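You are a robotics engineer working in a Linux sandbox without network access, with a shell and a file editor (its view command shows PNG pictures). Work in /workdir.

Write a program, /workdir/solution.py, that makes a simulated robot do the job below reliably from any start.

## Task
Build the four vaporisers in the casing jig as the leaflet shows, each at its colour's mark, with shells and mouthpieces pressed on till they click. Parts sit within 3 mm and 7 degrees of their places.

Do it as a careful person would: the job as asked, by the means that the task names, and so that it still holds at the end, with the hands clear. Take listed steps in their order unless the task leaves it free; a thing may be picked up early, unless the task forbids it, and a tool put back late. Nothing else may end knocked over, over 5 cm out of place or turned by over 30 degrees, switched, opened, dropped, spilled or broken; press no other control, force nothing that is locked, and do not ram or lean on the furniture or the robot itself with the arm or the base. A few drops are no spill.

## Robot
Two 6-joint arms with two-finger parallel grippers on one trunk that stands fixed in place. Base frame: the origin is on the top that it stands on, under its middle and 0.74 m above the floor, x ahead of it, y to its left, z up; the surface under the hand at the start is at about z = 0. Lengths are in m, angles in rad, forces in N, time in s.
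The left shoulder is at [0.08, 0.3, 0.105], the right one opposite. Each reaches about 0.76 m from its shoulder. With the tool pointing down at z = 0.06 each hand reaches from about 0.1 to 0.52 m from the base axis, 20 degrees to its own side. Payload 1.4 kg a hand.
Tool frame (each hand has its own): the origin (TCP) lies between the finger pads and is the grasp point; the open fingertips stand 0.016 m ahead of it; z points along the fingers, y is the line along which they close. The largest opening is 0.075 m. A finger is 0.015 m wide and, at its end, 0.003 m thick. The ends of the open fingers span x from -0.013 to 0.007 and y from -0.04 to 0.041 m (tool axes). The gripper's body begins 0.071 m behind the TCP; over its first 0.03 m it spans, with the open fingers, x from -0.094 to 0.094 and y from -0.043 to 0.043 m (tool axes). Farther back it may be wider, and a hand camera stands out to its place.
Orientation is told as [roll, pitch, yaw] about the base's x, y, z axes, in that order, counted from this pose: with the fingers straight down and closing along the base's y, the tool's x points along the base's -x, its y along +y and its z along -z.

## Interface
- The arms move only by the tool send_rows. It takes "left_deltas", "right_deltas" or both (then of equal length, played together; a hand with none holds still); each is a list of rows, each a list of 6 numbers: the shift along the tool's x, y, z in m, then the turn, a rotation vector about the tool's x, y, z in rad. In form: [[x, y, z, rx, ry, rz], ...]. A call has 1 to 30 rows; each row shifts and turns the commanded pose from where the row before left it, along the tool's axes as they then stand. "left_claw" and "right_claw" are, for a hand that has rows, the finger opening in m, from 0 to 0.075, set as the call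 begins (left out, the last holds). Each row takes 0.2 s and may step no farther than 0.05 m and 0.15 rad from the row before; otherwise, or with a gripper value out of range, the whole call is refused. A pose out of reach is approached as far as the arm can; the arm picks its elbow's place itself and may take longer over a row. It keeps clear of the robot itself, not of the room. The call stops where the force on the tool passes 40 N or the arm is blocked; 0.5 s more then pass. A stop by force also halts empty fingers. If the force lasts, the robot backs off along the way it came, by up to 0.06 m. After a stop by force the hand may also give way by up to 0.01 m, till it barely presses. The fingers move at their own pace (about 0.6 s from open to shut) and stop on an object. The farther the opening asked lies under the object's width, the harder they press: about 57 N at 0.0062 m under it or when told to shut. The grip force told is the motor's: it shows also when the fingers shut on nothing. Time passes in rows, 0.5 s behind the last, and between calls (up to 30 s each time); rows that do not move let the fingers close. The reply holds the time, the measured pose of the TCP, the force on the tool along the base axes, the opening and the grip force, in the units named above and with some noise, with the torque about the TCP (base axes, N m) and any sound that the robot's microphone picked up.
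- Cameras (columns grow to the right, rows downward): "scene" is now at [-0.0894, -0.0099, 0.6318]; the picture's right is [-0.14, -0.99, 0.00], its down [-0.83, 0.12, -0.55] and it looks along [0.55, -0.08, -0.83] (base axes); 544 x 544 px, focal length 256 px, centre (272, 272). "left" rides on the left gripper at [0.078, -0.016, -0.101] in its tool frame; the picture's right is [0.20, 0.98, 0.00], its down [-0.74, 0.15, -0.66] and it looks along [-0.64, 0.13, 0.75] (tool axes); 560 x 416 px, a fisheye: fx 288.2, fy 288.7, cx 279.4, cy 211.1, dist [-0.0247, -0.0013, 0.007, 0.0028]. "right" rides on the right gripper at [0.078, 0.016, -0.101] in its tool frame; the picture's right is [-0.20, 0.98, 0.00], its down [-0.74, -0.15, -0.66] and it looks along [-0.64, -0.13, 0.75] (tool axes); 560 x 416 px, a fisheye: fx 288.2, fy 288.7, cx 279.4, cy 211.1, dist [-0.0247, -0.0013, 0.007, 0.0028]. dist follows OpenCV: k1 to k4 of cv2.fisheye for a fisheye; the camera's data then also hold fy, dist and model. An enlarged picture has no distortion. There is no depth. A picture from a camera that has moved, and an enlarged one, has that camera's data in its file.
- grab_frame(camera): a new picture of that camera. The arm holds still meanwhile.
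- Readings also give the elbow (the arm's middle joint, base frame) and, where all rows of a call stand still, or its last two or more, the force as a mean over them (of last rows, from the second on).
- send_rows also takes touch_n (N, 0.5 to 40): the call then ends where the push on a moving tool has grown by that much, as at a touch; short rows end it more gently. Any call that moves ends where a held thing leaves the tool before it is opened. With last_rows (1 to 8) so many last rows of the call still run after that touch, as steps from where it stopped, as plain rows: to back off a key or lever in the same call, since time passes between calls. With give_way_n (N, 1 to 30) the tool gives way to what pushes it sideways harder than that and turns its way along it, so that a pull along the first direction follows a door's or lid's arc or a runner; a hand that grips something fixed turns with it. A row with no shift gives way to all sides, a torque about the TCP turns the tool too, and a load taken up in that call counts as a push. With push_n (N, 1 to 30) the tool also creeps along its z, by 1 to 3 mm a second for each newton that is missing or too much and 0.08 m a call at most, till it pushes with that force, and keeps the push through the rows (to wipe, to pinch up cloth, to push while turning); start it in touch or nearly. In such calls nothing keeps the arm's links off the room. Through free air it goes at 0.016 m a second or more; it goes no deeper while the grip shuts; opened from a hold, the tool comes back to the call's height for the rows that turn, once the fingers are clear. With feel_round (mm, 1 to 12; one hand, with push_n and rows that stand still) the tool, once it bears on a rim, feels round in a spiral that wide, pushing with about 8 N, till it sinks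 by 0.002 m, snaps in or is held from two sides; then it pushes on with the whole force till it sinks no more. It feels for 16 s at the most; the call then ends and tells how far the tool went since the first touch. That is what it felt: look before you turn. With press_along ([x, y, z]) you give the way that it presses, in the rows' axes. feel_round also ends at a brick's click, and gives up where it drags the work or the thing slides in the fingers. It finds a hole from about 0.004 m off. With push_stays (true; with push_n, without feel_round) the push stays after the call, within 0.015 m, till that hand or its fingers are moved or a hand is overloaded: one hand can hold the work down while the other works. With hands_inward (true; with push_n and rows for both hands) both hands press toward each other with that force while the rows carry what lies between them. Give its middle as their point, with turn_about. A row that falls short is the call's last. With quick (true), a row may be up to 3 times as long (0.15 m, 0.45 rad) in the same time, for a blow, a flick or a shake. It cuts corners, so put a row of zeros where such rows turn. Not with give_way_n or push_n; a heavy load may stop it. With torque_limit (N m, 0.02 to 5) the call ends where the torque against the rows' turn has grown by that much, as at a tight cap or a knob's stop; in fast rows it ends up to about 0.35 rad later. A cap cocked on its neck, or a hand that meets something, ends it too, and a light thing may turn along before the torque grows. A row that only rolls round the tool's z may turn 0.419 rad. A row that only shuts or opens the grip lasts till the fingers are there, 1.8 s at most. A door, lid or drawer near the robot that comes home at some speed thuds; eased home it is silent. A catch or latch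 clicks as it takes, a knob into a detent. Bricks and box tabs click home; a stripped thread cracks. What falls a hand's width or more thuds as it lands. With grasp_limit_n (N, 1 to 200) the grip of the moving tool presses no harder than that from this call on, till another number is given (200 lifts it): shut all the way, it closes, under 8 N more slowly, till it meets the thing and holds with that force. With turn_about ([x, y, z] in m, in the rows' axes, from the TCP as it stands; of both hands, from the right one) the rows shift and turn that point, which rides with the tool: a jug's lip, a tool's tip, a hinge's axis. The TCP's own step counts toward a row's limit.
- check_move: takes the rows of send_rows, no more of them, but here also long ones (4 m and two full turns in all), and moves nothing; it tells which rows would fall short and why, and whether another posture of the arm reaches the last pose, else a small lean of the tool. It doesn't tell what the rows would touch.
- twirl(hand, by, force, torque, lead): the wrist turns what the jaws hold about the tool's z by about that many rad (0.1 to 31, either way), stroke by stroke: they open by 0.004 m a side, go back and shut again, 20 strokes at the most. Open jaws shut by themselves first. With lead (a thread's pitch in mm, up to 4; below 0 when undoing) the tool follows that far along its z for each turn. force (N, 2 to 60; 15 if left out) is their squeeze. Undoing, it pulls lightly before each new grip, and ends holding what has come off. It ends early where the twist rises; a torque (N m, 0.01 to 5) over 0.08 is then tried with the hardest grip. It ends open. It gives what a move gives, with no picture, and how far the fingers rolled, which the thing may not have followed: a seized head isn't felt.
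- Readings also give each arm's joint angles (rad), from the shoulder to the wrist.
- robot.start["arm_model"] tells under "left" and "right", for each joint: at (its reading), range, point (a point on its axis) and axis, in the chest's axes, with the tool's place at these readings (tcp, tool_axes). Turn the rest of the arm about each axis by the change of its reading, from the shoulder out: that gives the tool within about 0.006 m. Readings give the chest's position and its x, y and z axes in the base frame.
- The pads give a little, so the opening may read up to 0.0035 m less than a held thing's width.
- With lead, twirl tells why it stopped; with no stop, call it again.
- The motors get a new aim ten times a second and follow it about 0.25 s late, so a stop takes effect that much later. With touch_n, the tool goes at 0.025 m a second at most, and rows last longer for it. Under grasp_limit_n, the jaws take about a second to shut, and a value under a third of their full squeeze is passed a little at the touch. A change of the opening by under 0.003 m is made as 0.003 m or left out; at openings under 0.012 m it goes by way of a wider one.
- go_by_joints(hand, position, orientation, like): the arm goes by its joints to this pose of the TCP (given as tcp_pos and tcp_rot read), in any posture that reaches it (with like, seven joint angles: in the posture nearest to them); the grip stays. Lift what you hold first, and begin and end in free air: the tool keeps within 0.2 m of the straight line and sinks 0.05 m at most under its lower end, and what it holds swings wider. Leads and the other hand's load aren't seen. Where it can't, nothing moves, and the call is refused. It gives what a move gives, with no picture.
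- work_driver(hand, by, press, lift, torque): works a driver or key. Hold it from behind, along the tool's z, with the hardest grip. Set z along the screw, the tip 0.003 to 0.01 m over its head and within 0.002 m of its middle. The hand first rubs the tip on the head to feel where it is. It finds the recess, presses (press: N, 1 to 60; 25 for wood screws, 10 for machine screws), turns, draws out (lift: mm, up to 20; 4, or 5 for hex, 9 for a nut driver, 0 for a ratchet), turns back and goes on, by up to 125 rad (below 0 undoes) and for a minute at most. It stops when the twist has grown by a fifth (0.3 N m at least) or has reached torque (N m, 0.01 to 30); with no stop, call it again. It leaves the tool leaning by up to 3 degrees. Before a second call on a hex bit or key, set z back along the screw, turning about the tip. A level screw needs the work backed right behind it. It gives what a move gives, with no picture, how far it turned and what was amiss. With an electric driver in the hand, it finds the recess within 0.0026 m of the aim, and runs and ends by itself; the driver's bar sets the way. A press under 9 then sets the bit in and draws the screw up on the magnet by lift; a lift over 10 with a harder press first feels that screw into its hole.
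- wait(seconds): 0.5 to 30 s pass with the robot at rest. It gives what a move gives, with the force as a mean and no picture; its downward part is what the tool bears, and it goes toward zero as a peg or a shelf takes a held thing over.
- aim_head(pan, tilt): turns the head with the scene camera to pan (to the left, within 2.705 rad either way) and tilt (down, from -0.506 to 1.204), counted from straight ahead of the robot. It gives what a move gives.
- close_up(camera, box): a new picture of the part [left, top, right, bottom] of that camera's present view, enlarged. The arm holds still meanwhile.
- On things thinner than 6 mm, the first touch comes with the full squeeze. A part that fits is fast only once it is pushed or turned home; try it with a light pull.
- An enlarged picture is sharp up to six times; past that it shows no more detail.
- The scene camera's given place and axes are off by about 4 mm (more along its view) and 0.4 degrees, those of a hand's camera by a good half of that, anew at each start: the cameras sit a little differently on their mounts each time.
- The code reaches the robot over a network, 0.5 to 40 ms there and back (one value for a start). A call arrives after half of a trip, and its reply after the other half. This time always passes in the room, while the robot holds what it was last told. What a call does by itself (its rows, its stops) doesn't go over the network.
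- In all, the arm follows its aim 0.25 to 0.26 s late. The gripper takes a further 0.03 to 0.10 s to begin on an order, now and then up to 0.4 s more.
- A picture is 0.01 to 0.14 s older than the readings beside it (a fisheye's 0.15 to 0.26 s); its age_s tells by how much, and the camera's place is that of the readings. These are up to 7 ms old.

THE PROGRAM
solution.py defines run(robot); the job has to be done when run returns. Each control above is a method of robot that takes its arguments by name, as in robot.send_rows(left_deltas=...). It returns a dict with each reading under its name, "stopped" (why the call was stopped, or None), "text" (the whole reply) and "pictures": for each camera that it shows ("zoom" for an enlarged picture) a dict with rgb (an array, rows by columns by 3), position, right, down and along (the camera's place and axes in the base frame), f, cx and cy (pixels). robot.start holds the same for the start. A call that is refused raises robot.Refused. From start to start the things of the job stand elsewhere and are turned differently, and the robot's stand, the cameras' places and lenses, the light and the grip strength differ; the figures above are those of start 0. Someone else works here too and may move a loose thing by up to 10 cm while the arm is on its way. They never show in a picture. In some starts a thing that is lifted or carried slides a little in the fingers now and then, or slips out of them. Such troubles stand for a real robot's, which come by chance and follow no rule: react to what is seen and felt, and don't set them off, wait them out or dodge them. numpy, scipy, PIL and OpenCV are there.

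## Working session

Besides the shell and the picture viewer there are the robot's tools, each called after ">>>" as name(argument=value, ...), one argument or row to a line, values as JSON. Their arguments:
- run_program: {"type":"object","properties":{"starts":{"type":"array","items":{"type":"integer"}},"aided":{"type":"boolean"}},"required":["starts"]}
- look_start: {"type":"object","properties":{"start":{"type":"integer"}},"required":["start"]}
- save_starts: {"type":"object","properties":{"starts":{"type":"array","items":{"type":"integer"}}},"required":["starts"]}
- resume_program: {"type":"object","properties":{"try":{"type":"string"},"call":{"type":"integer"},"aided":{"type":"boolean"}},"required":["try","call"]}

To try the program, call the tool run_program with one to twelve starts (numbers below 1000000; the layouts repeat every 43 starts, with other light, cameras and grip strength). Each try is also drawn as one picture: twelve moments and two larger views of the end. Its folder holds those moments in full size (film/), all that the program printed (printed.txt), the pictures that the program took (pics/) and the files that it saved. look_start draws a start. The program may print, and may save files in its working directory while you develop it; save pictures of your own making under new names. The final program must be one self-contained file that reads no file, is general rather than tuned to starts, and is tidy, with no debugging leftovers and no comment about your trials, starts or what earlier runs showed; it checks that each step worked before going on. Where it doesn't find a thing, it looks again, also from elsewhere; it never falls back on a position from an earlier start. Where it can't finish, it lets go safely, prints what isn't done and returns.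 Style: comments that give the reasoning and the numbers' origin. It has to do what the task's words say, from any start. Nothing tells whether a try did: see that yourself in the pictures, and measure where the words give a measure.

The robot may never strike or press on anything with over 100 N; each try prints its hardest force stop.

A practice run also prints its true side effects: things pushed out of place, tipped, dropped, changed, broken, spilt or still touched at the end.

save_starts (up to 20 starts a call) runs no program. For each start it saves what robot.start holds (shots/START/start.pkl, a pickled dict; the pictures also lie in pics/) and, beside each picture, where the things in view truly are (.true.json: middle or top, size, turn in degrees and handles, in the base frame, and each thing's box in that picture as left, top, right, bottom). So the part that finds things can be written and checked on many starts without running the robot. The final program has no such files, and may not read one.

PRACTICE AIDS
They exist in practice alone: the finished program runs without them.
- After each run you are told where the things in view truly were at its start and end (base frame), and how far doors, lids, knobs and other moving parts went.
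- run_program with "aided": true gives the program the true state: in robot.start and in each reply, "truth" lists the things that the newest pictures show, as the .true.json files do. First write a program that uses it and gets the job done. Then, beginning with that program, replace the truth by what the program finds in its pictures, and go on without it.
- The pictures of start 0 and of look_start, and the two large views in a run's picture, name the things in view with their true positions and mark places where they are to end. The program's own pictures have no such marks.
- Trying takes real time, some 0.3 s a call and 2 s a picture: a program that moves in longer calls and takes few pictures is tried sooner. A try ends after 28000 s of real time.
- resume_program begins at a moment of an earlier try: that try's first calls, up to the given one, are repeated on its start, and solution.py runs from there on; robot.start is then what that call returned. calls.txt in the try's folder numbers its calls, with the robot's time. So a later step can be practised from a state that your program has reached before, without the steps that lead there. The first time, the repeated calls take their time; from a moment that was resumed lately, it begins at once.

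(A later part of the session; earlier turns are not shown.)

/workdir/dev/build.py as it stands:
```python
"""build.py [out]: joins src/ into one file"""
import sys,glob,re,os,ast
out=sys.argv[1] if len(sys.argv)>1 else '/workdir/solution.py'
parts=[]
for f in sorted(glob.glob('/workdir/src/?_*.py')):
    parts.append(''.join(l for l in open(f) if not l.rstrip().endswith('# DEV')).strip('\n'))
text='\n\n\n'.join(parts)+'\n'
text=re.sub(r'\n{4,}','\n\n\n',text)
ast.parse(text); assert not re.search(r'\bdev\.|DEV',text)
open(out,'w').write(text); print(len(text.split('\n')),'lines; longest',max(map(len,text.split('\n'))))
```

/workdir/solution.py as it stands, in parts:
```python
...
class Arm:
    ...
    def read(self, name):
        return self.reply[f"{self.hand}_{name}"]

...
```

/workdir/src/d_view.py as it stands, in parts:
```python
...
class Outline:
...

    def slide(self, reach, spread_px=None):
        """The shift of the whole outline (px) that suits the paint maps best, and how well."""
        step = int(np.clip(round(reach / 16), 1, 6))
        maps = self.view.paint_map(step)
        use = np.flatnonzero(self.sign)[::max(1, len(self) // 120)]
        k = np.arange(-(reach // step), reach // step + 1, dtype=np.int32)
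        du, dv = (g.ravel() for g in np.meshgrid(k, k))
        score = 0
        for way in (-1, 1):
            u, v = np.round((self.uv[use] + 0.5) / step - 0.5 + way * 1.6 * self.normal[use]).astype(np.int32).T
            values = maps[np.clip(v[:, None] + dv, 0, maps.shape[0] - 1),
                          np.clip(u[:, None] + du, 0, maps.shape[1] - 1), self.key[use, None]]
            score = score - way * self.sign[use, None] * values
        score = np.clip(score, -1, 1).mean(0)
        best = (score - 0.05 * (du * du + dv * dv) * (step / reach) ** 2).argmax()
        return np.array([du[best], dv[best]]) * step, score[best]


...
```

```bash
cd /workdir && sed -i 's/def slide(self, reach, spread_px=None):/def slide(self, reach):/' src/d_view.py && grep -n "\.slide(" src/*.py && python3 dev/build.py && cp solution.py hist/solution_0245.py && rm -rf hist/src_0245 && cp -r src hist/src_0245 && python3 -c "import ast;ast.parse(open('solution.py').read())" && head -60 solution.py
```

```text
src/d_view.py:241:            duv = outline.slide(reach)[0]
2744 lines; longest 130
"""Builds the four vaporisers in the casing jig, in the leaflet's order: end caps, cores, shells, top seals
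and mouthpieces, each step in all four nests before the next.

The parts fit to about 1 mm, while the arms' readings are several mm and degrees off. So every thing has a
3-D model that is fitted to the edges in the pictures: the scene camera tells what lies where, and a hand's
camera sees the held part and what it goes onto in one picture, so that the arm's errors drop out. Each
grip and each built part is checked; after any trouble the program takes stock anew and plans from there.
"""
import functools
import itertools
import re

import cv2
import numpy as np
from scipy.sparse.csgraph import dijkstra
from scipy.spatial import ConvexHull
from scipy.spatial.distance import cdist
from scipy.spatial.transform import Rotation

# ---------------------------------------------------------------------------
# Geometry. Poses are 4x4 matrices; lengths in m, angles in rad.
# ---------------------------------------------------------------------------
MM = 0.001
DEG = np.pi / 180
UP = np.array([0.0, 0.0, 1.0])
DOWN = np.diag([-1.0, 1.0, -1.0])  # the tool's axes at roll = pitch = yaw = 0


def norm(v):
    return float(np.sqrt(np.dot(v, v)))


def unit(v):
    return v / (np.linalg.norm(v, axis=-1, keepdims=True) + 1e-12)


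def wrap(angle, period=2 * np.pi):
    return (angle + period / 2) % period - period / 2


def skew(v):
    return np.array([[0, -v[2], v[1]], [v[2], 0, -v[0]], [-v[1], v[0], 0]])


def rot(v):
    """Rotation matrix of a rotation vector."""
    return cv2.Rodrigues(np.array(v, float))[0]


def rotvec(R):
    return Rotation.from_matrix(R).as_rotvec()


def rx(a):
    c, s = np.cos(a), np.sin(a)
    return np.array([[1, 0, 0], [0, c, -s], [0, s, c]])


def ry(a):
    c, s = np.cos(a), np.sin(a)
```

>>> run_program(
  starts=[28,29,30,31,32,33,34,35,36,37],
  aided=false,
)

```text
start 28: the program ran to its end; ended at 1346 s after 1075 calls; force stops 0; side effects: none; picture: runs/033_start28/film.png
truly, at the start (base frame, m): red end cap middle [0.434, 0.217, 0.009], turned 70.0 degrees; padded core middle [0.128, -0.125, 0.04], turned 139.0 degrees; yellow end cap middle [0.089, 0.009, 0.009], turned 104.0 degrees; padded core middle [0.194, -0.114, 0.04], turned -118.0 degrees; top seal middle [0.273, -0.428, 0.007], turned -128.0 degrees; blue end cap middle [0.269, 0.219, 0.009], turned 87.0 degrees; padded core middle [0.158, -0.249, 0.04], turned -70.0 degrees; top seal middle [0.367, -0.27, 0.007], turned 120.0 degrees; purple end cap middle [0.055, 0.133, 0.009], turned -57.0 degrees; padded core middle [0.237, -0.277, 0.04], turned -92.0 degrees; top seal middle [0.363, -0.324, 0.007], turned 5.0 degrees; red shell middle [0.385, 0.14, 0.012], turned 65.0 degrees; red mouthpiece middle [0.29, -0.295, 0.01], turned 175.0 degrees; yellow shell middle [0.212, 0.185, 0.037], turned -100.0 degrees; yellow mouthpiece middle [0.354, -0.387, 0.01], turned 159.0 degrees; blue shell middle [0.265, 0.128, 0.012], turned -92.0 degrees
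truly, at the end (base frame, m): padded core middle [0.253, -0.091, 0.049], turned -91.0 degrees; yellow end cap middle [0.253, -0.029, 0.015], turned 90.0 degrees; padded core middle [0.253, 0.034, 0.049], turned -89.0 degrees; top seal middle [0.252, -0.029, 0.087], turned 90.0 degrees; blue end cap middle [0.253, -0.091, 0.015], turned 90.0 degrees; padded core middle [0.254, -0.153, 0.049], turned -90.0 degrees; top seal middle [0.254, -0.153, 0.087], turned 90.0 degrees; purple end cap middle [0.253, -0.153, 0.015], turned -90.0 degrees; padded core middle [0.252, -0.028, 0.049], turned -90.0 degrees; top seal middle [0.253, 0.034, 0.087], turned 91.0 degrees; red shell middle [0.253, 0.033, 0.053], turned -89.0 degrees; red mouthpiece middle [0.253, 0.033, 0.1], turned 90.0 degrees; yellow shell middle [0.253, -0.029, 0.053], turned -90.0 degrees; yellow mouthpiece middle [0.253, -0.029, 0.1], turned 90.0 degrees; blue shell middle [0.253, -0.091, 0.053], turned -91.0 degrees; blue mouthpiece middle [0.253, -0.091, 0.1], turned -91.0 degrees
Looking again: the top seal slipped out of the right hand.
Looking again: the purple mouthpiece slipped out of the right hand.
All four vaporisers are built.

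start 29: the program ran to its end; ended at 374 s after 605 calls; force stops 0; side effects: none; picture: runs/033_start29/film.png
truly, at the start (base frame, m): red end cap middle [0.178, 0.242, 0.009], turned -89.0 degrees; padded core middle [0.37, -0.026, 0.04], turned 3.0 degrees; top seal middle [0.158, -0.233, 0.007], turned 19.0 degrees; yellow end cap middle [0.271, 0.312, 0.009], turned 54.0 degrees; padded core middle [0.47, -0.218, 0.04], turned -35.0 degrees; top seal middle [0.393, -0.218, 0.007], turned 98.0 degrees; blue end cap middle [0.483, 0.055, 0.009], turned 101.0 degrees; padded core middle [0.473, -0.307, 0.04], turned 133.0 degrees; top seal middle [0.362, -0.076, 0.007], turned 93.0 degrees; purple end cap middle [0.199, 0.026, 0.009], turned -133.0 degrees; padded core middle [0.163, -0.046, 0.04], turned 153.0 degrees; top seal middle [0.541, -0.251, 0.007], turned 17.0 degrees; red shell middle [0.482, 0.163, 0.012], turned -174.0 degrees; red mouthpiece middle [0.325, -0.212, 0.015], turned -95.0 degrees; yellow shell middle [0.366, 0.252, 0.012], turned -1.0 degrees; yellow mouthpiece middle [0.422, -0.28, 0.015], turned -100.0 degrees
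truly, at the end (base frame, m): red end cap middle [0.303, 0.083, 0.015], turned -90.0 degrees; padded core middle [0.37, -0.026, 0.04], turned 3.0 degrees; top seal middle [0.158, -0.233, 0.007], turned 19.0 degrees; yellow end cap middle [0.303, 0.021, 0.015], turned -92.0 degrees; padded core middle [0.47, -0.218, 0.04], turned -35.0 degrees; top seal middle [0.393, -0.218, 0.007], turned 98.0 degrees; blue end cap middle [0.303, -0.041, 0.015], turned 89.0 degrees; padded core middle [0.473, -0.307, 0.04], turned 133.0 degrees; top seal middle [0.362, -0.076, 0.007], turned 93.0 degrees; purple end cap middle [0.303, -0.103, 0.015], turned -90.0 degrees; padded core middle [0.163, -0.046, 0.04], turned 153.0 degrees; top seal middle [0.541, -0.251, 0.007], turned 17.0 degrees; red shell middle [0.482, 0.163, 0.012], turned -174.0 degrees; red mouthpiece middle [0.325, -0.212, 0.015], turned -95.0 degrees; yellow shell middle [0.366, 0.252, 0.012], turned -1.0 degrees; yellow mouthpiece middle [0.422, -0.28, 0.015], turned -100.0 degrees
: operands could not be broadcast together with shapes (1408,) (1412,) .
Looking again: operands could not be broadcast together with shapes (1408,) (1412,) .
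Looking again: operands could not be broadcast together with shapes (1408,) (1412,) .
Looking again: operands could not be broadcast together with shapes (1408,) (1412,) .
Looking again: operands could not be broadcast together with shapes (1408,) (1412,) .
Looking again: operands could not be broadcast together with shapes (1408,) (1412,) .
Looking again: operands could not be broadcast together with shapes (1408,) (1412,) .
Looking again: operands could not be broadcast together with shapes (1408,) (1412,) .
Looking again: operands could not be broadcast together with shapes (1408,) (1412,) .
Looking again: operands could not be broadcast together with shapes (1408,) (1412,) .
Looking again: operands could not be broadcast together with shapes (1408,) (1412,) .
Looking again: operands could not be broadcast together with shapes (1408,) (1412,) .
Looking again: operands could not be broadcast together with shapes (1408,) (1412,) .
Looking again: operands could not be broadcast together with shapes (1408,) (1412,) .
Looking again: operands could not be broadcast together with shapes (1408,) (1412,) .
Looking again: operands could not be broadcast together with shapes (1408,) (1410,) .
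Looking again: operands could not be broadcast together with shapes (1408,) (1412,) .
Looking again: operands could not be broadcast together with shapes (1408,) (1412,) .
Looking again: operands could not be broadcast together with shapes (1408,) (1412,) .
Looking again: operands could not be broadcast together with shapes (1408,) (1412,) .
Looking again: operands could not be broadcast together with shapes (1408,) (1412,) .
Looking again: operands could not be broadcast together with shapes (1408,) (1412,) .
Looking again: operands could not be broadcast together with shapes (1408,) (1412,) .
Looking again: operands could not be broadcast together with shapes (1408,) (1412,) .
Looking again: operands could not be broadcast together with shapes (1408,) (1412,) .
Looking again: operands could not be broadcast together with shapes (1408,) (1412,) .
Looking again: operands could not be broadcast together with shapes (1408,) (1412,) .
Looking again: operands could not be broadcast together with shapes (1408,) (1412,) .
Not done: red from its core on; yellow from its core on; blue from its core on; purple from its core on.

start 30: the program ran to its end; ended at 1197 s after 1028 calls; force stops 0; side effects: none; picture: runs/033_start30/film.png
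truly, at the start (base frame, m): red end cap middle [0.47, 0.116, 0.009], turned 174.0 degrees; padded core middle [0.512, 0.348, 0.04], turned -175.0 degrees; top seal middle [0.548, -0.177, 0.007], turned -7.0 degrees; yellow end cap middle [0.353, 0.152, 0.009], turned 129.0 degrees; padded core middle [0.183, 0.012, 0.04], turned -152.0 degrees; top seal middle [0.126, -0.048, 0.007], turned -84.0 degrees; blue end cap middle [0.208, 0.158, 0.009], turned -59.0 degrees; padded core middle [0.288, -0.086, 0.04], turned -146.0 degrees; top seal middle [0.134, -0.153, 0.007], turned 147.0 degrees; purple end cap middle [0.358, -0.043, 0.009], turned 69.0 degrees; padded core middle [0.484, 0.005, 0.04], turned -15.0 degrees; top seal middle [0.46, -0.192, 0.007], turned -166.0 degrees; red shell middle [0.482, 0.243, 0.012], turned 42.0 degrees; red mouthpiece middle [0.453, -0.106, 0.01], turned 38.0 degrees; yellow shell middle [0.334, 0.35, 0.012], turned -177.0 degrees; yellow mouthpiece middle [0.386, -0.151, 0.015], turned -95.0 degrees
truly, at the end (base frame, m): red end cap middle [0.303, 0.183, 0.015], turned 91.0 degrees; padded core middle [0.303, -0.004, 0.049], turned -90.0 degrees; top seal middle [0.303, -0.004, 0.087], turned 90.0 degrees; yellow end cap middle [0.303, 0.121, 0.015], turned 91.0 degrees; padded core middle [0.304, 0.184, 0.049], turned -89.0 degrees; blue end cap middle [0.303, 0.059, 0.015], turned -90.0 degrees; padded core middle [0.303, 0.059, 0.049], turned -90.0 degrees; purple end cap middle [0.303, -0.003, 0.015], turned 90.0 degrees; padded core middle [0.303, 0.121, 0.049], turned -89.0 degrees; top seal middle [0.303, 0.059, 0.087], turned -90.0 degrees; red shell middle [0.303, 0.183, 0.053], turned -89.0 degrees;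 red mouthpiece middle [0.303, 0.183, 0.1], turned -89.0 degrees; yellow shell middle [0.303, 0.121, 0.053], turned 91.0 degrees; yellow mouthpiece middle [0.303, 0.121, 0.1], turned -88.0 degrees; blue shell middle [0.303, 0.059, 0.053], turned 90.0 degrees; blue mouthpiece middle [0.303, 0.059, 0.1], turned -88.0 degrees
Looking again: the yellow end cap is not where it was seen.
All four vaporisers are built.

start 31: the program ran to its end; ended at 1252 s after 1039 calls; force stops 0; side effects: none; picture: runs/033_start31/film.png
truly, at the start (base frame, m): red end cap middle [0.176, -0.115, 0.009], turned 4.0 degrees; padded core middle [0.393, 0.044, 0.04], turned 79.0 degrees; top seal middle [0.355, -0.223, 0.007], turned -160.0 degrees; yellow end cap middle [0.152, -0.181, 0.009], turned -15.0 degrees; padded core middle [0.29, 0.094, 0.04], turned 154.0 degrees; top seal middle [0.187, -0.27, 0.007], turned 131.0 degrees; blue end cap middle [0.092, 0.064, 0.009], turned 71.0 degrees; padded core middle [0.205, -0.053, 0.04], turned -136.0 degrees; top seal middle [0.191, -0.476, 0.007], turned 74.0 degrees; purple end cap middle [0.287, -0.025, 0.009], turned 122.0 degrees; padded core middle [0.291, -0.511, 0.04], turned -61.0 degrees; top seal middle [0.472, -0.291, 0.007], turned -99.0 degrees; red shell middle [0.476, -0.013, 0.012], turned -164.0 degrees; red mouthpiece middle [0.336, -0.448, 0.01], turned -146.0 degrees; yellow shell middle [0.27, 0.038, 0.037], turned -65.0 degrees; yellow mouthpiece middle [0.505, -0.494, 0.01], turned -129.0 degrees
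truly, at the end (base frame, m): red end cap middle [0.303, -0.117, 0.015], turned 90.0 degrees; padded core middle [0.303, -0.241, 0.049], turned -90.0 degrees; top seal middle [0.303, -0.303, 0.087], turned -92.0 degrees; yellow end cap middle [0.303, -0.179, 0.015], turned 89.0 degrees; padded core middle [0.303, -0.303, 0.049], turned -91.0 degrees; top seal middle [0.303, -0.242, 0.087], turned -91.0 degrees; padded core middle [0.303, -0.117, 0.049], turned -90.0 degrees; top seal middle [0.303, -0.117, 0.087], turned -91.0 degrees; purple end cap middle [0.303, -0.303, 0.015], turned -91.0 degrees; padded core middle [0.303, -0.179, 0.049], turned -91.0 degrees; top seal middle [0.303, -0.179, 0.087], turned -91.0 degrees; red shell middle [0.303, -0.117, 0.053], turned 89.0 degrees; red mouthpiece middle [0.303, -0.117, 0.1], turned -92.0 degrees; yellow shell middle [0.303, -0.179, 0.053], turned -90.0 degrees; yellow mouthpiece middle [0.303, -0.179, 0.1], turned -91.0 degrees; blue shell middle [0.303, -0.241, 0.053], turned 89.0 degrees
Looking again: the yellow end cap is not where it was seen.
Looking again: the fingers did not get hold of the top seal.
Looking again: the top seal is not where it was seen.
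All four vaporisers are built.

start 32: the program ran to its end; ended at 1602 s after 1250 calls; force stops 0; side effects: none; picture: runs/033_start32/film.png
truly, at the start (base frame, m): red end cap middle [0.162, 0.141, 0.009], turned -161.0 degrees; padded core middle [0.453, 0.291, 0.04], turned -96.0 degrees; top seal middle [0.219, -0.219, 0.007], turned -34.0 degrees; yellow end cap middle [0.47, 0.235, 0.009], turned -155.0 degrees; padded core middle [0.287, -0.251, 0.04], turned -79.0 degrees; top seal middle [0.366, -0.375, 0.007], turned -87.0 degrees; blue end cap middle [0.127, 0.212, 0.009], turned -75.0 degrees; padded core middle [0.477, -0.135, 0.04], turned 19.0 degrees; top seal middle [0.111, -0.031, 0.007], turned 49.0 degrees; purple end cap middle [0.179, 0.259, 0.009], turned 112.0 degrees; padded core middle [0.325, -0.136, 0.046], turned -143.0 degrees; red shell middle [0.484, 0.109, 0.012], turned -16.0 degrees; red mouthpiece middle [0.365, -0.286, 0.01], turned -158.0 degrees; yellow shell middle [0.262, 0.252, 0.012], turned 43.0 degrees; yellow mouthpiece middle [0.594, -0.293, 0.01], turned 116.0 degrees; blue shell middle [0.338, 0.144, 0.012], turned 38.0 degrees
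truly, at the end (base frame, m): red end cap middle [0.303, 0.083, 0.015], turned 90.0 degrees; top seal middle [0.303, 0.021, 0.087], turned 91.0 degrees; padded core middle [0.303, 0.021, 0.049], turned -89.0 degrees; blue end cap middle [0.303, -0.041, 0.015], turned 90.0 degrees; padded core middle [0.303, -0.104, 0.049], turned -89.0 degrees; top seal middle [0.304, -0.041, 0.087], turned 89.0 degrees; purple end cap middle [0.303, -0.103, 0.015], turned -90.0 degrees; padded core middle [0.303, 0.083, 0.049], turned -90.0 degrees; red shell middle [0.303, 0.083, 0.053], turned 90.0 degrees; red mouthpiece middle [0.303, 0.083, 0.1], turned 89.0 degrees; yellow shell middle [0.303, 0.021, 0.053], turned -89.0 degrees; yellow mouthpiece middle [0.303, 0.021, 0.1], turned -88.0 degrees; blue shell middle [0.303, -0.041, 0.053], turned -91.0 degrees; blue mouthpiece middle [0.303, -0.041, 0.1], turned -91.0 degrees; purple shell middle [0.303, -0.103, 0.053], turned -89.0 degrees; purple mouthpiece middle [0.303, -0.103, 0.1], turned 91.0 degrees
Looking again: the red shell slipped out of the right hand.
Looking again: the blue shell does not go home.
Looking again: the purple mouthpiece slipped out of the right hand.
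Looking again: the red mouthpiece slipped out of the left hand.
All four vaporisers are built.

start 33: the program ran to its end; ended at 1194 s after 981 calls; force stops 0; side effects: none; picture: runs/033_start33/film.png
truly, at the start (base frame, m): red end cap middle [0.351, 0.091, 0.009], turned 102.0 degrees; padded core middle [0.486, -0.061, 0.009], turned -119.0 degrees; top seal middle [0.364, -0.344, 0.007], turned 124.0 degrees; yellow end cap middle [0.244, 0.153, 0.009], turned -153.0 degrees; padded core middle [0.123, 0.003, 0.04], turned 85.0 degrees; top seal middle [0.288, -0.248, 0.007], turned -33.0 degrees; blue end cap middle [0.529, 0.274, 0.009], turned -142.0 degrees; padded core middle [0.163, -0.087, 0.04], turned -89.0 degrees; top seal middle [0.286, -0.344, 0.007], turned -78.0 degrees; purple end cap middle [0.212, 0.002, 0.009], turned -175.0 degrees; padded core middle [0.216, -0.163, 0.04], turned 137.0 degrees; top seal middle [0.462, -0.198, 0.007], turned -65.0 degrees; red shell middle [0.476, 0.081, 0.012], turned 172.0 degrees; red mouthpiece middle [0.408, -0.185, 0.01], turned -15.0 degrees; yellow shell middle [0.3, 0.268, 0.012], turned -86.0 degrees; yellow mouthpiece middle [0.429, -0.297, 0.015], turned -77.0 degrees
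truly, at the end (base frame, m): red end cap middle [0.303, 0.083, 0.015], turned 92.0 degrees; padded core middle [0.304, -0.103, 0.049], turned -90.0 degrees; top seal middle [0.303, 0.021, 0.087], turned -90.0 degrees; yellow end cap middle [0.303, 0.021, 0.015], turned 90.0 degrees; padded core middle [0.303, -0.041, 0.049], turned -91.0 degrees; top seal middle [0.303, 0.083, 0.087], turned 92.0 degrees; padded core middle [0.303, 0.083, 0.049], turned -88.0 degrees; purple end cap middle [0.303, -0.103, 0.015], turned -90.0 degrees; padded core middle [0.303, 0.021, 0.049], turned -90.0 degrees; top seal middle [0.303, -0.041, 0.087], turned 89.0 degrees; red shell middle [0.303, 0.083, 0.053], turned -88.0 degrees; red mouthpiece middle [0.303, 0.083, 0.1], turned -88.0 degrees; yellow shell middle [0.303, 0.021, 0.053], turned -90.0 degrees; yellow mouthpiece middle [0.303, 0.021, 0.1], turned 89.0 degrees; blue shell middle [0.303, -0.041, 0.053], turned 89.0 degrees; blue mouthpiece middle [0.303, -0.041, 0.1], turned 89.0 degrees
Looking again: the blue shell slipped out of the left hand.
All four vaporisers are built.

start 34: the program ran to its end; ended at 1677 s after 1346 calls; force stops 0; side effects: none; picture: runs/033_start34/film.png
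truly, at the start (base frame, m): red end cap middle [0.133, 0.135, 0.009], turned -37.0 degrees; padded core middle [0.29, -0.193, 0.009], turned 0.0 degrees; top seal middle [0.214, 0.044, 0.007], turned -108.0 degrees; yellow end cap middle [0.507, 0.307, 0.009], turned -11.0 degrees; padded core middle [0.153, 0.066, 0.04], turned 96.0 degrees; top seal middle [0.107, -0.163, 0.007], turned 32.0 degrees; blue end cap middle [0.441, 0.179, 0.009], turned -3.0 degrees; padded core middle [0.401, -0.329, 0.04], turned 30.0 degrees; top seal middle [0.367, -0.137, 0.007], turned 6.0 degrees; purple end cap middle [0.353, 0.07, 0.009], turned 134.0 degrees; padded core middle [0.368, -0.067, 0.04], turned 150.0 degrees; top seal middle [0.274, -0.244, 0.007], turned 162.0 degrees; red shell middle [0.272, 0.206, 0.012], turned -82.0 degrees; red mouthpiece middle [0.457, -0.226, 0.01], turned -11.0 degrees; yellow shell middle [0.355, 0.289, 0.012], turned 45.0 degrees; yellow mouthpiece middle [0.607, -0.226, 0.01], turned 141.0 degrees
truly, at the end (base frame, m): red end cap middle [0.303, 0.083, 0.015], turned -90.0 degrees; padded core middle [0.303, 0.022, 0.049], turned -90.0 degrees; top seal middle [0.304, 0.083, 0.087], turned -89.0 degrees; yellow end cap middle [0.303, 0.021, 0.015], turned 91.0 degrees; padded core middle [0.304, 0.083, 0.049], turned -90.0 degrees; top seal middle [0.304, -0.104, 0.087], turned 90.0 degrees; blue end cap middle [0.303, -0.041, 0.015], turned -92.0 degrees; padded core middle [0.303, -0.103, 0.049], turned -90.0 degrees; top seal middle [0.303, -0.041, 0.087], turned 87.0 degrees; purple end cap middle [0.303, -0.103, 0.015], turned 90.0 degrees; padded core middle [0.303, -0.041, 0.049], turned -93.0 degrees; top seal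 middle [0.303, 0.021, 0.087], turned -90.0 degrees; red shell middle [0.303, 0.083, 0.053], turned -90.0 degrees; red mouthpiece middle [0.303, 0.083, 0.1], turned -91.0 degrees; yellow shell middle [0.303, 0.021, 0.053], turned 90.0 degrees; yellow mouthpiece middle [0.303, 0.021, 0.1], turned 91.0 degrees
Looking again: the yellow end cap slipped out of the left hand.
Looking again: the core does not go home.
Looking again: the core slipped out of the right hand.
Looking again: no free way for the right arm.
Looking again: the yellow mouthpiece slipped out of the left hand.
All four vaporisers are built.

start 35: the program ran to its end; ended at 1354 s after 1069 calls; force stops 0; side effects: none; picture: runs/033_start35/film.png
truly, at the start (base frame, m): red end cap middle [0.075, 0.096, 0.009], turned -55.0 degrees; padded core middle [0.211, -0.061, 0.009], turned -90.0 degrees; top seal middle [0.156, -0.236, 0.007], turned 4.0 degrees; yellow end cap middle [0.077, 0.015, 0.009], turned -179.0 degrees; padded core middle [0.176, -0.031, 0.04], turned -89.0 degrees; top seal middle [0.183, -0.091, 0.007], turned -107.0 degrees; blue end cap middle [0.481, 0.022, 0.009], turned 133.0 degrees; padded core middle [0.215, -0.162, 0.04], turned -49.0 degrees; top seal middle [0.263, -0.469, 0.007], turned -149.0 degrees; purple end cap middle [0.156, 0.199, 0.009], turned -170.0 degrees; padded core middle [0.194, -0.225, 0.014], turned -51.0 degrees; top seal middle [0.353, -0.295, 0.007], turned 90.0 degrees; red shell middle [0.376, 0.05, 0.037], turned -110.0 degrees; red mouthpiece middle [0.422, -0.313, 0.01], turned 64.0 degrees; yellow shell middle [0.265, 0.143, 0.012], turned 110.0 degrees; blue shell middle [0.372, 0.121, 0.012], turned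 124.0 degrees
truly, at the end (base frame, m): red end cap middle [0.303, -0.017, 0.015], turned -91.0 degrees; padded core middle [0.304, -0.203, 0.049], turned -90.0 degrees; top seal middle [0.303, -0.203, 0.087], turned 87.0 degrees; yellow end cap middle [0.303, -0.079, 0.015], turned 90.0 degrees; padded core middle [0.303, -0.017, 0.049], turned -91.0 degrees; top seal middle [0.303, -0.017, 0.087], turned -91.0 degrees; blue end cap middle [0.303, -0.141, 0.015], turned 90.0 degrees; padded core middle [0.303, -0.078, 0.049], turned -90.0 degrees; top seal middle [0.303, -0.142, 0.087], turned -90.0 degrees; purple end cap middle [0.303, -0.203, 0.015], turned -91.0 degrees; padded core middle [0.303, -0.142, 0.049], turned -90.0 degrees; top seal middle [0.303, -0.079, 0.087], turned -90.0 degrees; red shell middle [0.303, -0.017, 0.053], turned -91.0 degrees; red mouthpiece middle [0.303, -0.017, 0.1], turned -92.0 degrees; yellow shell middle [0.303, -0.079, 0.053], turned 90.0 degrees; yellow mouthpiece middle [0.303, -0.079, 0.1], turned -91.0 degrees
All four vaporisers are built.

start 36: the program ran to its end; ended at 1097 s after 905 calls; force stops 0; side effects: none; picture: runs/033_start36/film.png
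truly, at the start (base frame, m): red end cap middle [0.346, 0.371, 0.009], turned 122.0 degrees; padded core middle [0.351, 0.091, 0.04], turned 32.0 degrees; top seal middle [0.217, -0.141, 0.007], turned 94.0 degrees; yellow end cap middle [0.47, 0.328, 0.009], turned -26.0 degrees; padded core middle [0.447, 0.41, 0.04], turned 61.0 degrees; top seal middle [0.291, -0.222, 0.007], turned -35.0 degrees; padded core middle [0.208, 0.191, 0.009], turned 96.0 degrees; top seal middle [0.168, -0.03, 0.007], turned -103.0 degrees; purple end cap middle [0.123, 0.146, 0.009], turned -91.0 degrees; padded core middle [0.469, 0.011, 0.04], turned 110.0 degrees; top seal middle [0.226, -0.003, 0.007], turned 84.0 degrees; red shell middle [0.478, 0.214, 0.037], turned -87.0 degrees; red mouthpiece middle [0.479, -0.071, 0.01], turned 80.0 degrees; yellow shell middle [0.271, 0.297, 0.012], turned -11.0 degrees; yellow mouthpiece middle [0.477, -0.145, 0.01], turned -8.0 degrees; blue shell middle [0.367, 0.271, 0.037], turned -82.0 degrees
truly, at the end (base frame, m): red end cap middle [0.303, 0.183, 0.015], turned 90.0 degrees; padded core middle [0.303, 0.183, 0.049], turned -90.0 degrees; top seal middle [0.303, 0.121, 0.087], turned 91.0 degrees; top seal middle [0.303, -0.003, 0.087], turned 87.0 degrees; blue end cap middle [0.303, 0.059, 0.015], turned 90.0 degrees; padded core middle [0.304, -0.003, 0.049], turned -91.0 degrees; top seal middle [0.303, 0.059, 0.087], turned -90.0 degrees; purple end cap middle [0.303, -0.003, 0.015], turned -90.0 degrees; padded core middle [0.303, 0.06, 0.049], turned -90.0 degrees; top seal middle [0.303, 0.183, 0.087], turned 90.0 degrees; red shell middle [0.303, 0.183, 0.053], turned -90.0 degrees; red mouthpiece middle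 [0.303, 0.183, 0.1], turned -89.0 degrees; yellow shell middle [0.303, 0.121, 0.053], turned -89.0 degrees; yellow mouthpiece middle [0.303, 0.121, 0.1], turned -88.0 degrees; blue shell middle [0.303, 0.059, 0.053], turned -90.0 degrees; blue mouthpiece middle [0.303, 0.059, 0.1], turned -90.0 degrees
All four vaporisers are built.

start 37: the program ran to its end; ended at 1296 s after 1023 calls; force stops 0; side effects: none; picture: runs/033_start37/film.png
truly, at the start (base frame, m): red end cap middle [0.559, 0.309, 0.009], turned 53.0 degrees; padded core middle [0.221, 0.093, 0.04], turned 152.0 degrees; top seal middle [0.186, -0.124, 0.007], turned 128.0 degrees; yellow end cap middle [0.263, 0.31, 0.009], turned 33.0 degrees; padded core middle [0.121, -0.011, 0.04], turned 20.0 degrees; top seal middle [0.5, -0.371, 0.007], turned 144.0 degrees; blue end cap middle [0.114, 0.175, 0.009], turned -24.0 degrees; padded core middle [0.114, 0.072, 0.04], turned 7.0 degrees; top seal middle [0.208, -0.064, 0.007], turned -90.0 degrees; purple end cap middle [0.153, 0.308, 0.009], turned -105.0 degrees; padded core middle [0.118, -0.152, 0.04], turned 175.0 degrees; top seal middle [0.472, -0.204, 0.007], turned 99.0 degrees; red shell middle [0.425, 0.175, 0.012], turned -48.0 degrees; red mouthpiece middle [0.423, -0.198, 0.01], turned 48.0 degrees; yellow shell middle [0.236, 0.153, 0.037], turned -120.0 degrees; yellow mouthpiece middle [0.326, -0.355, 0.01], turned 84.0 degrees
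truly, at the end (base frame, m): padded core middle [0.303, -0.041, 0.049], turned -90.0 degrees; top seal middle [0.303, 0.083, 0.087], turned 91.0 degrees; yellow end cap middle [0.303, 0.021, 0.015], turned 90.0 degrees; padded core middle [0.303, 0.022, 0.049], turned -89.0 degrees; top seal middle [0.303, -0.041, 0.087], turned -92.0 degrees; blue end cap middle [0.303, -0.041, 0.015], turned -90.0 degrees; padded core middle [0.303, 0.083, 0.049], turned -91.0 degrees; top seal middle [0.303, 0.022, 0.087], turned -89.0 degrees; purple end cap middle [0.303, -0.103, 0.015], turned -90.0 degrees; top seal middle [0.303, -0.103, 0.087], turned 90.0 degrees; red shell middle [0.303, 0.083, 0.053], turned 90.0 degrees; red mouthpiece middle [0.303, 0.083, 0.1], turned -90.0 degrees; yellow shell middle [0.303, 0.021, 0.053], turned 91.0 degrees; yellow mouthpiece middle [0.303, 0.021, 0.1], turned 90.0 degrees; blue shell middle [0.303, -0.041, 0.053], turned -90.0 degrees; blue mouthpiece middle [0.303, -0.041, 0.1], turned -90.0 degrees
Looking again: the left arm stopped on its way: out of reach.
Looking again: the red shell slipped out of the left hand.
All four vaporisers are built.
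```

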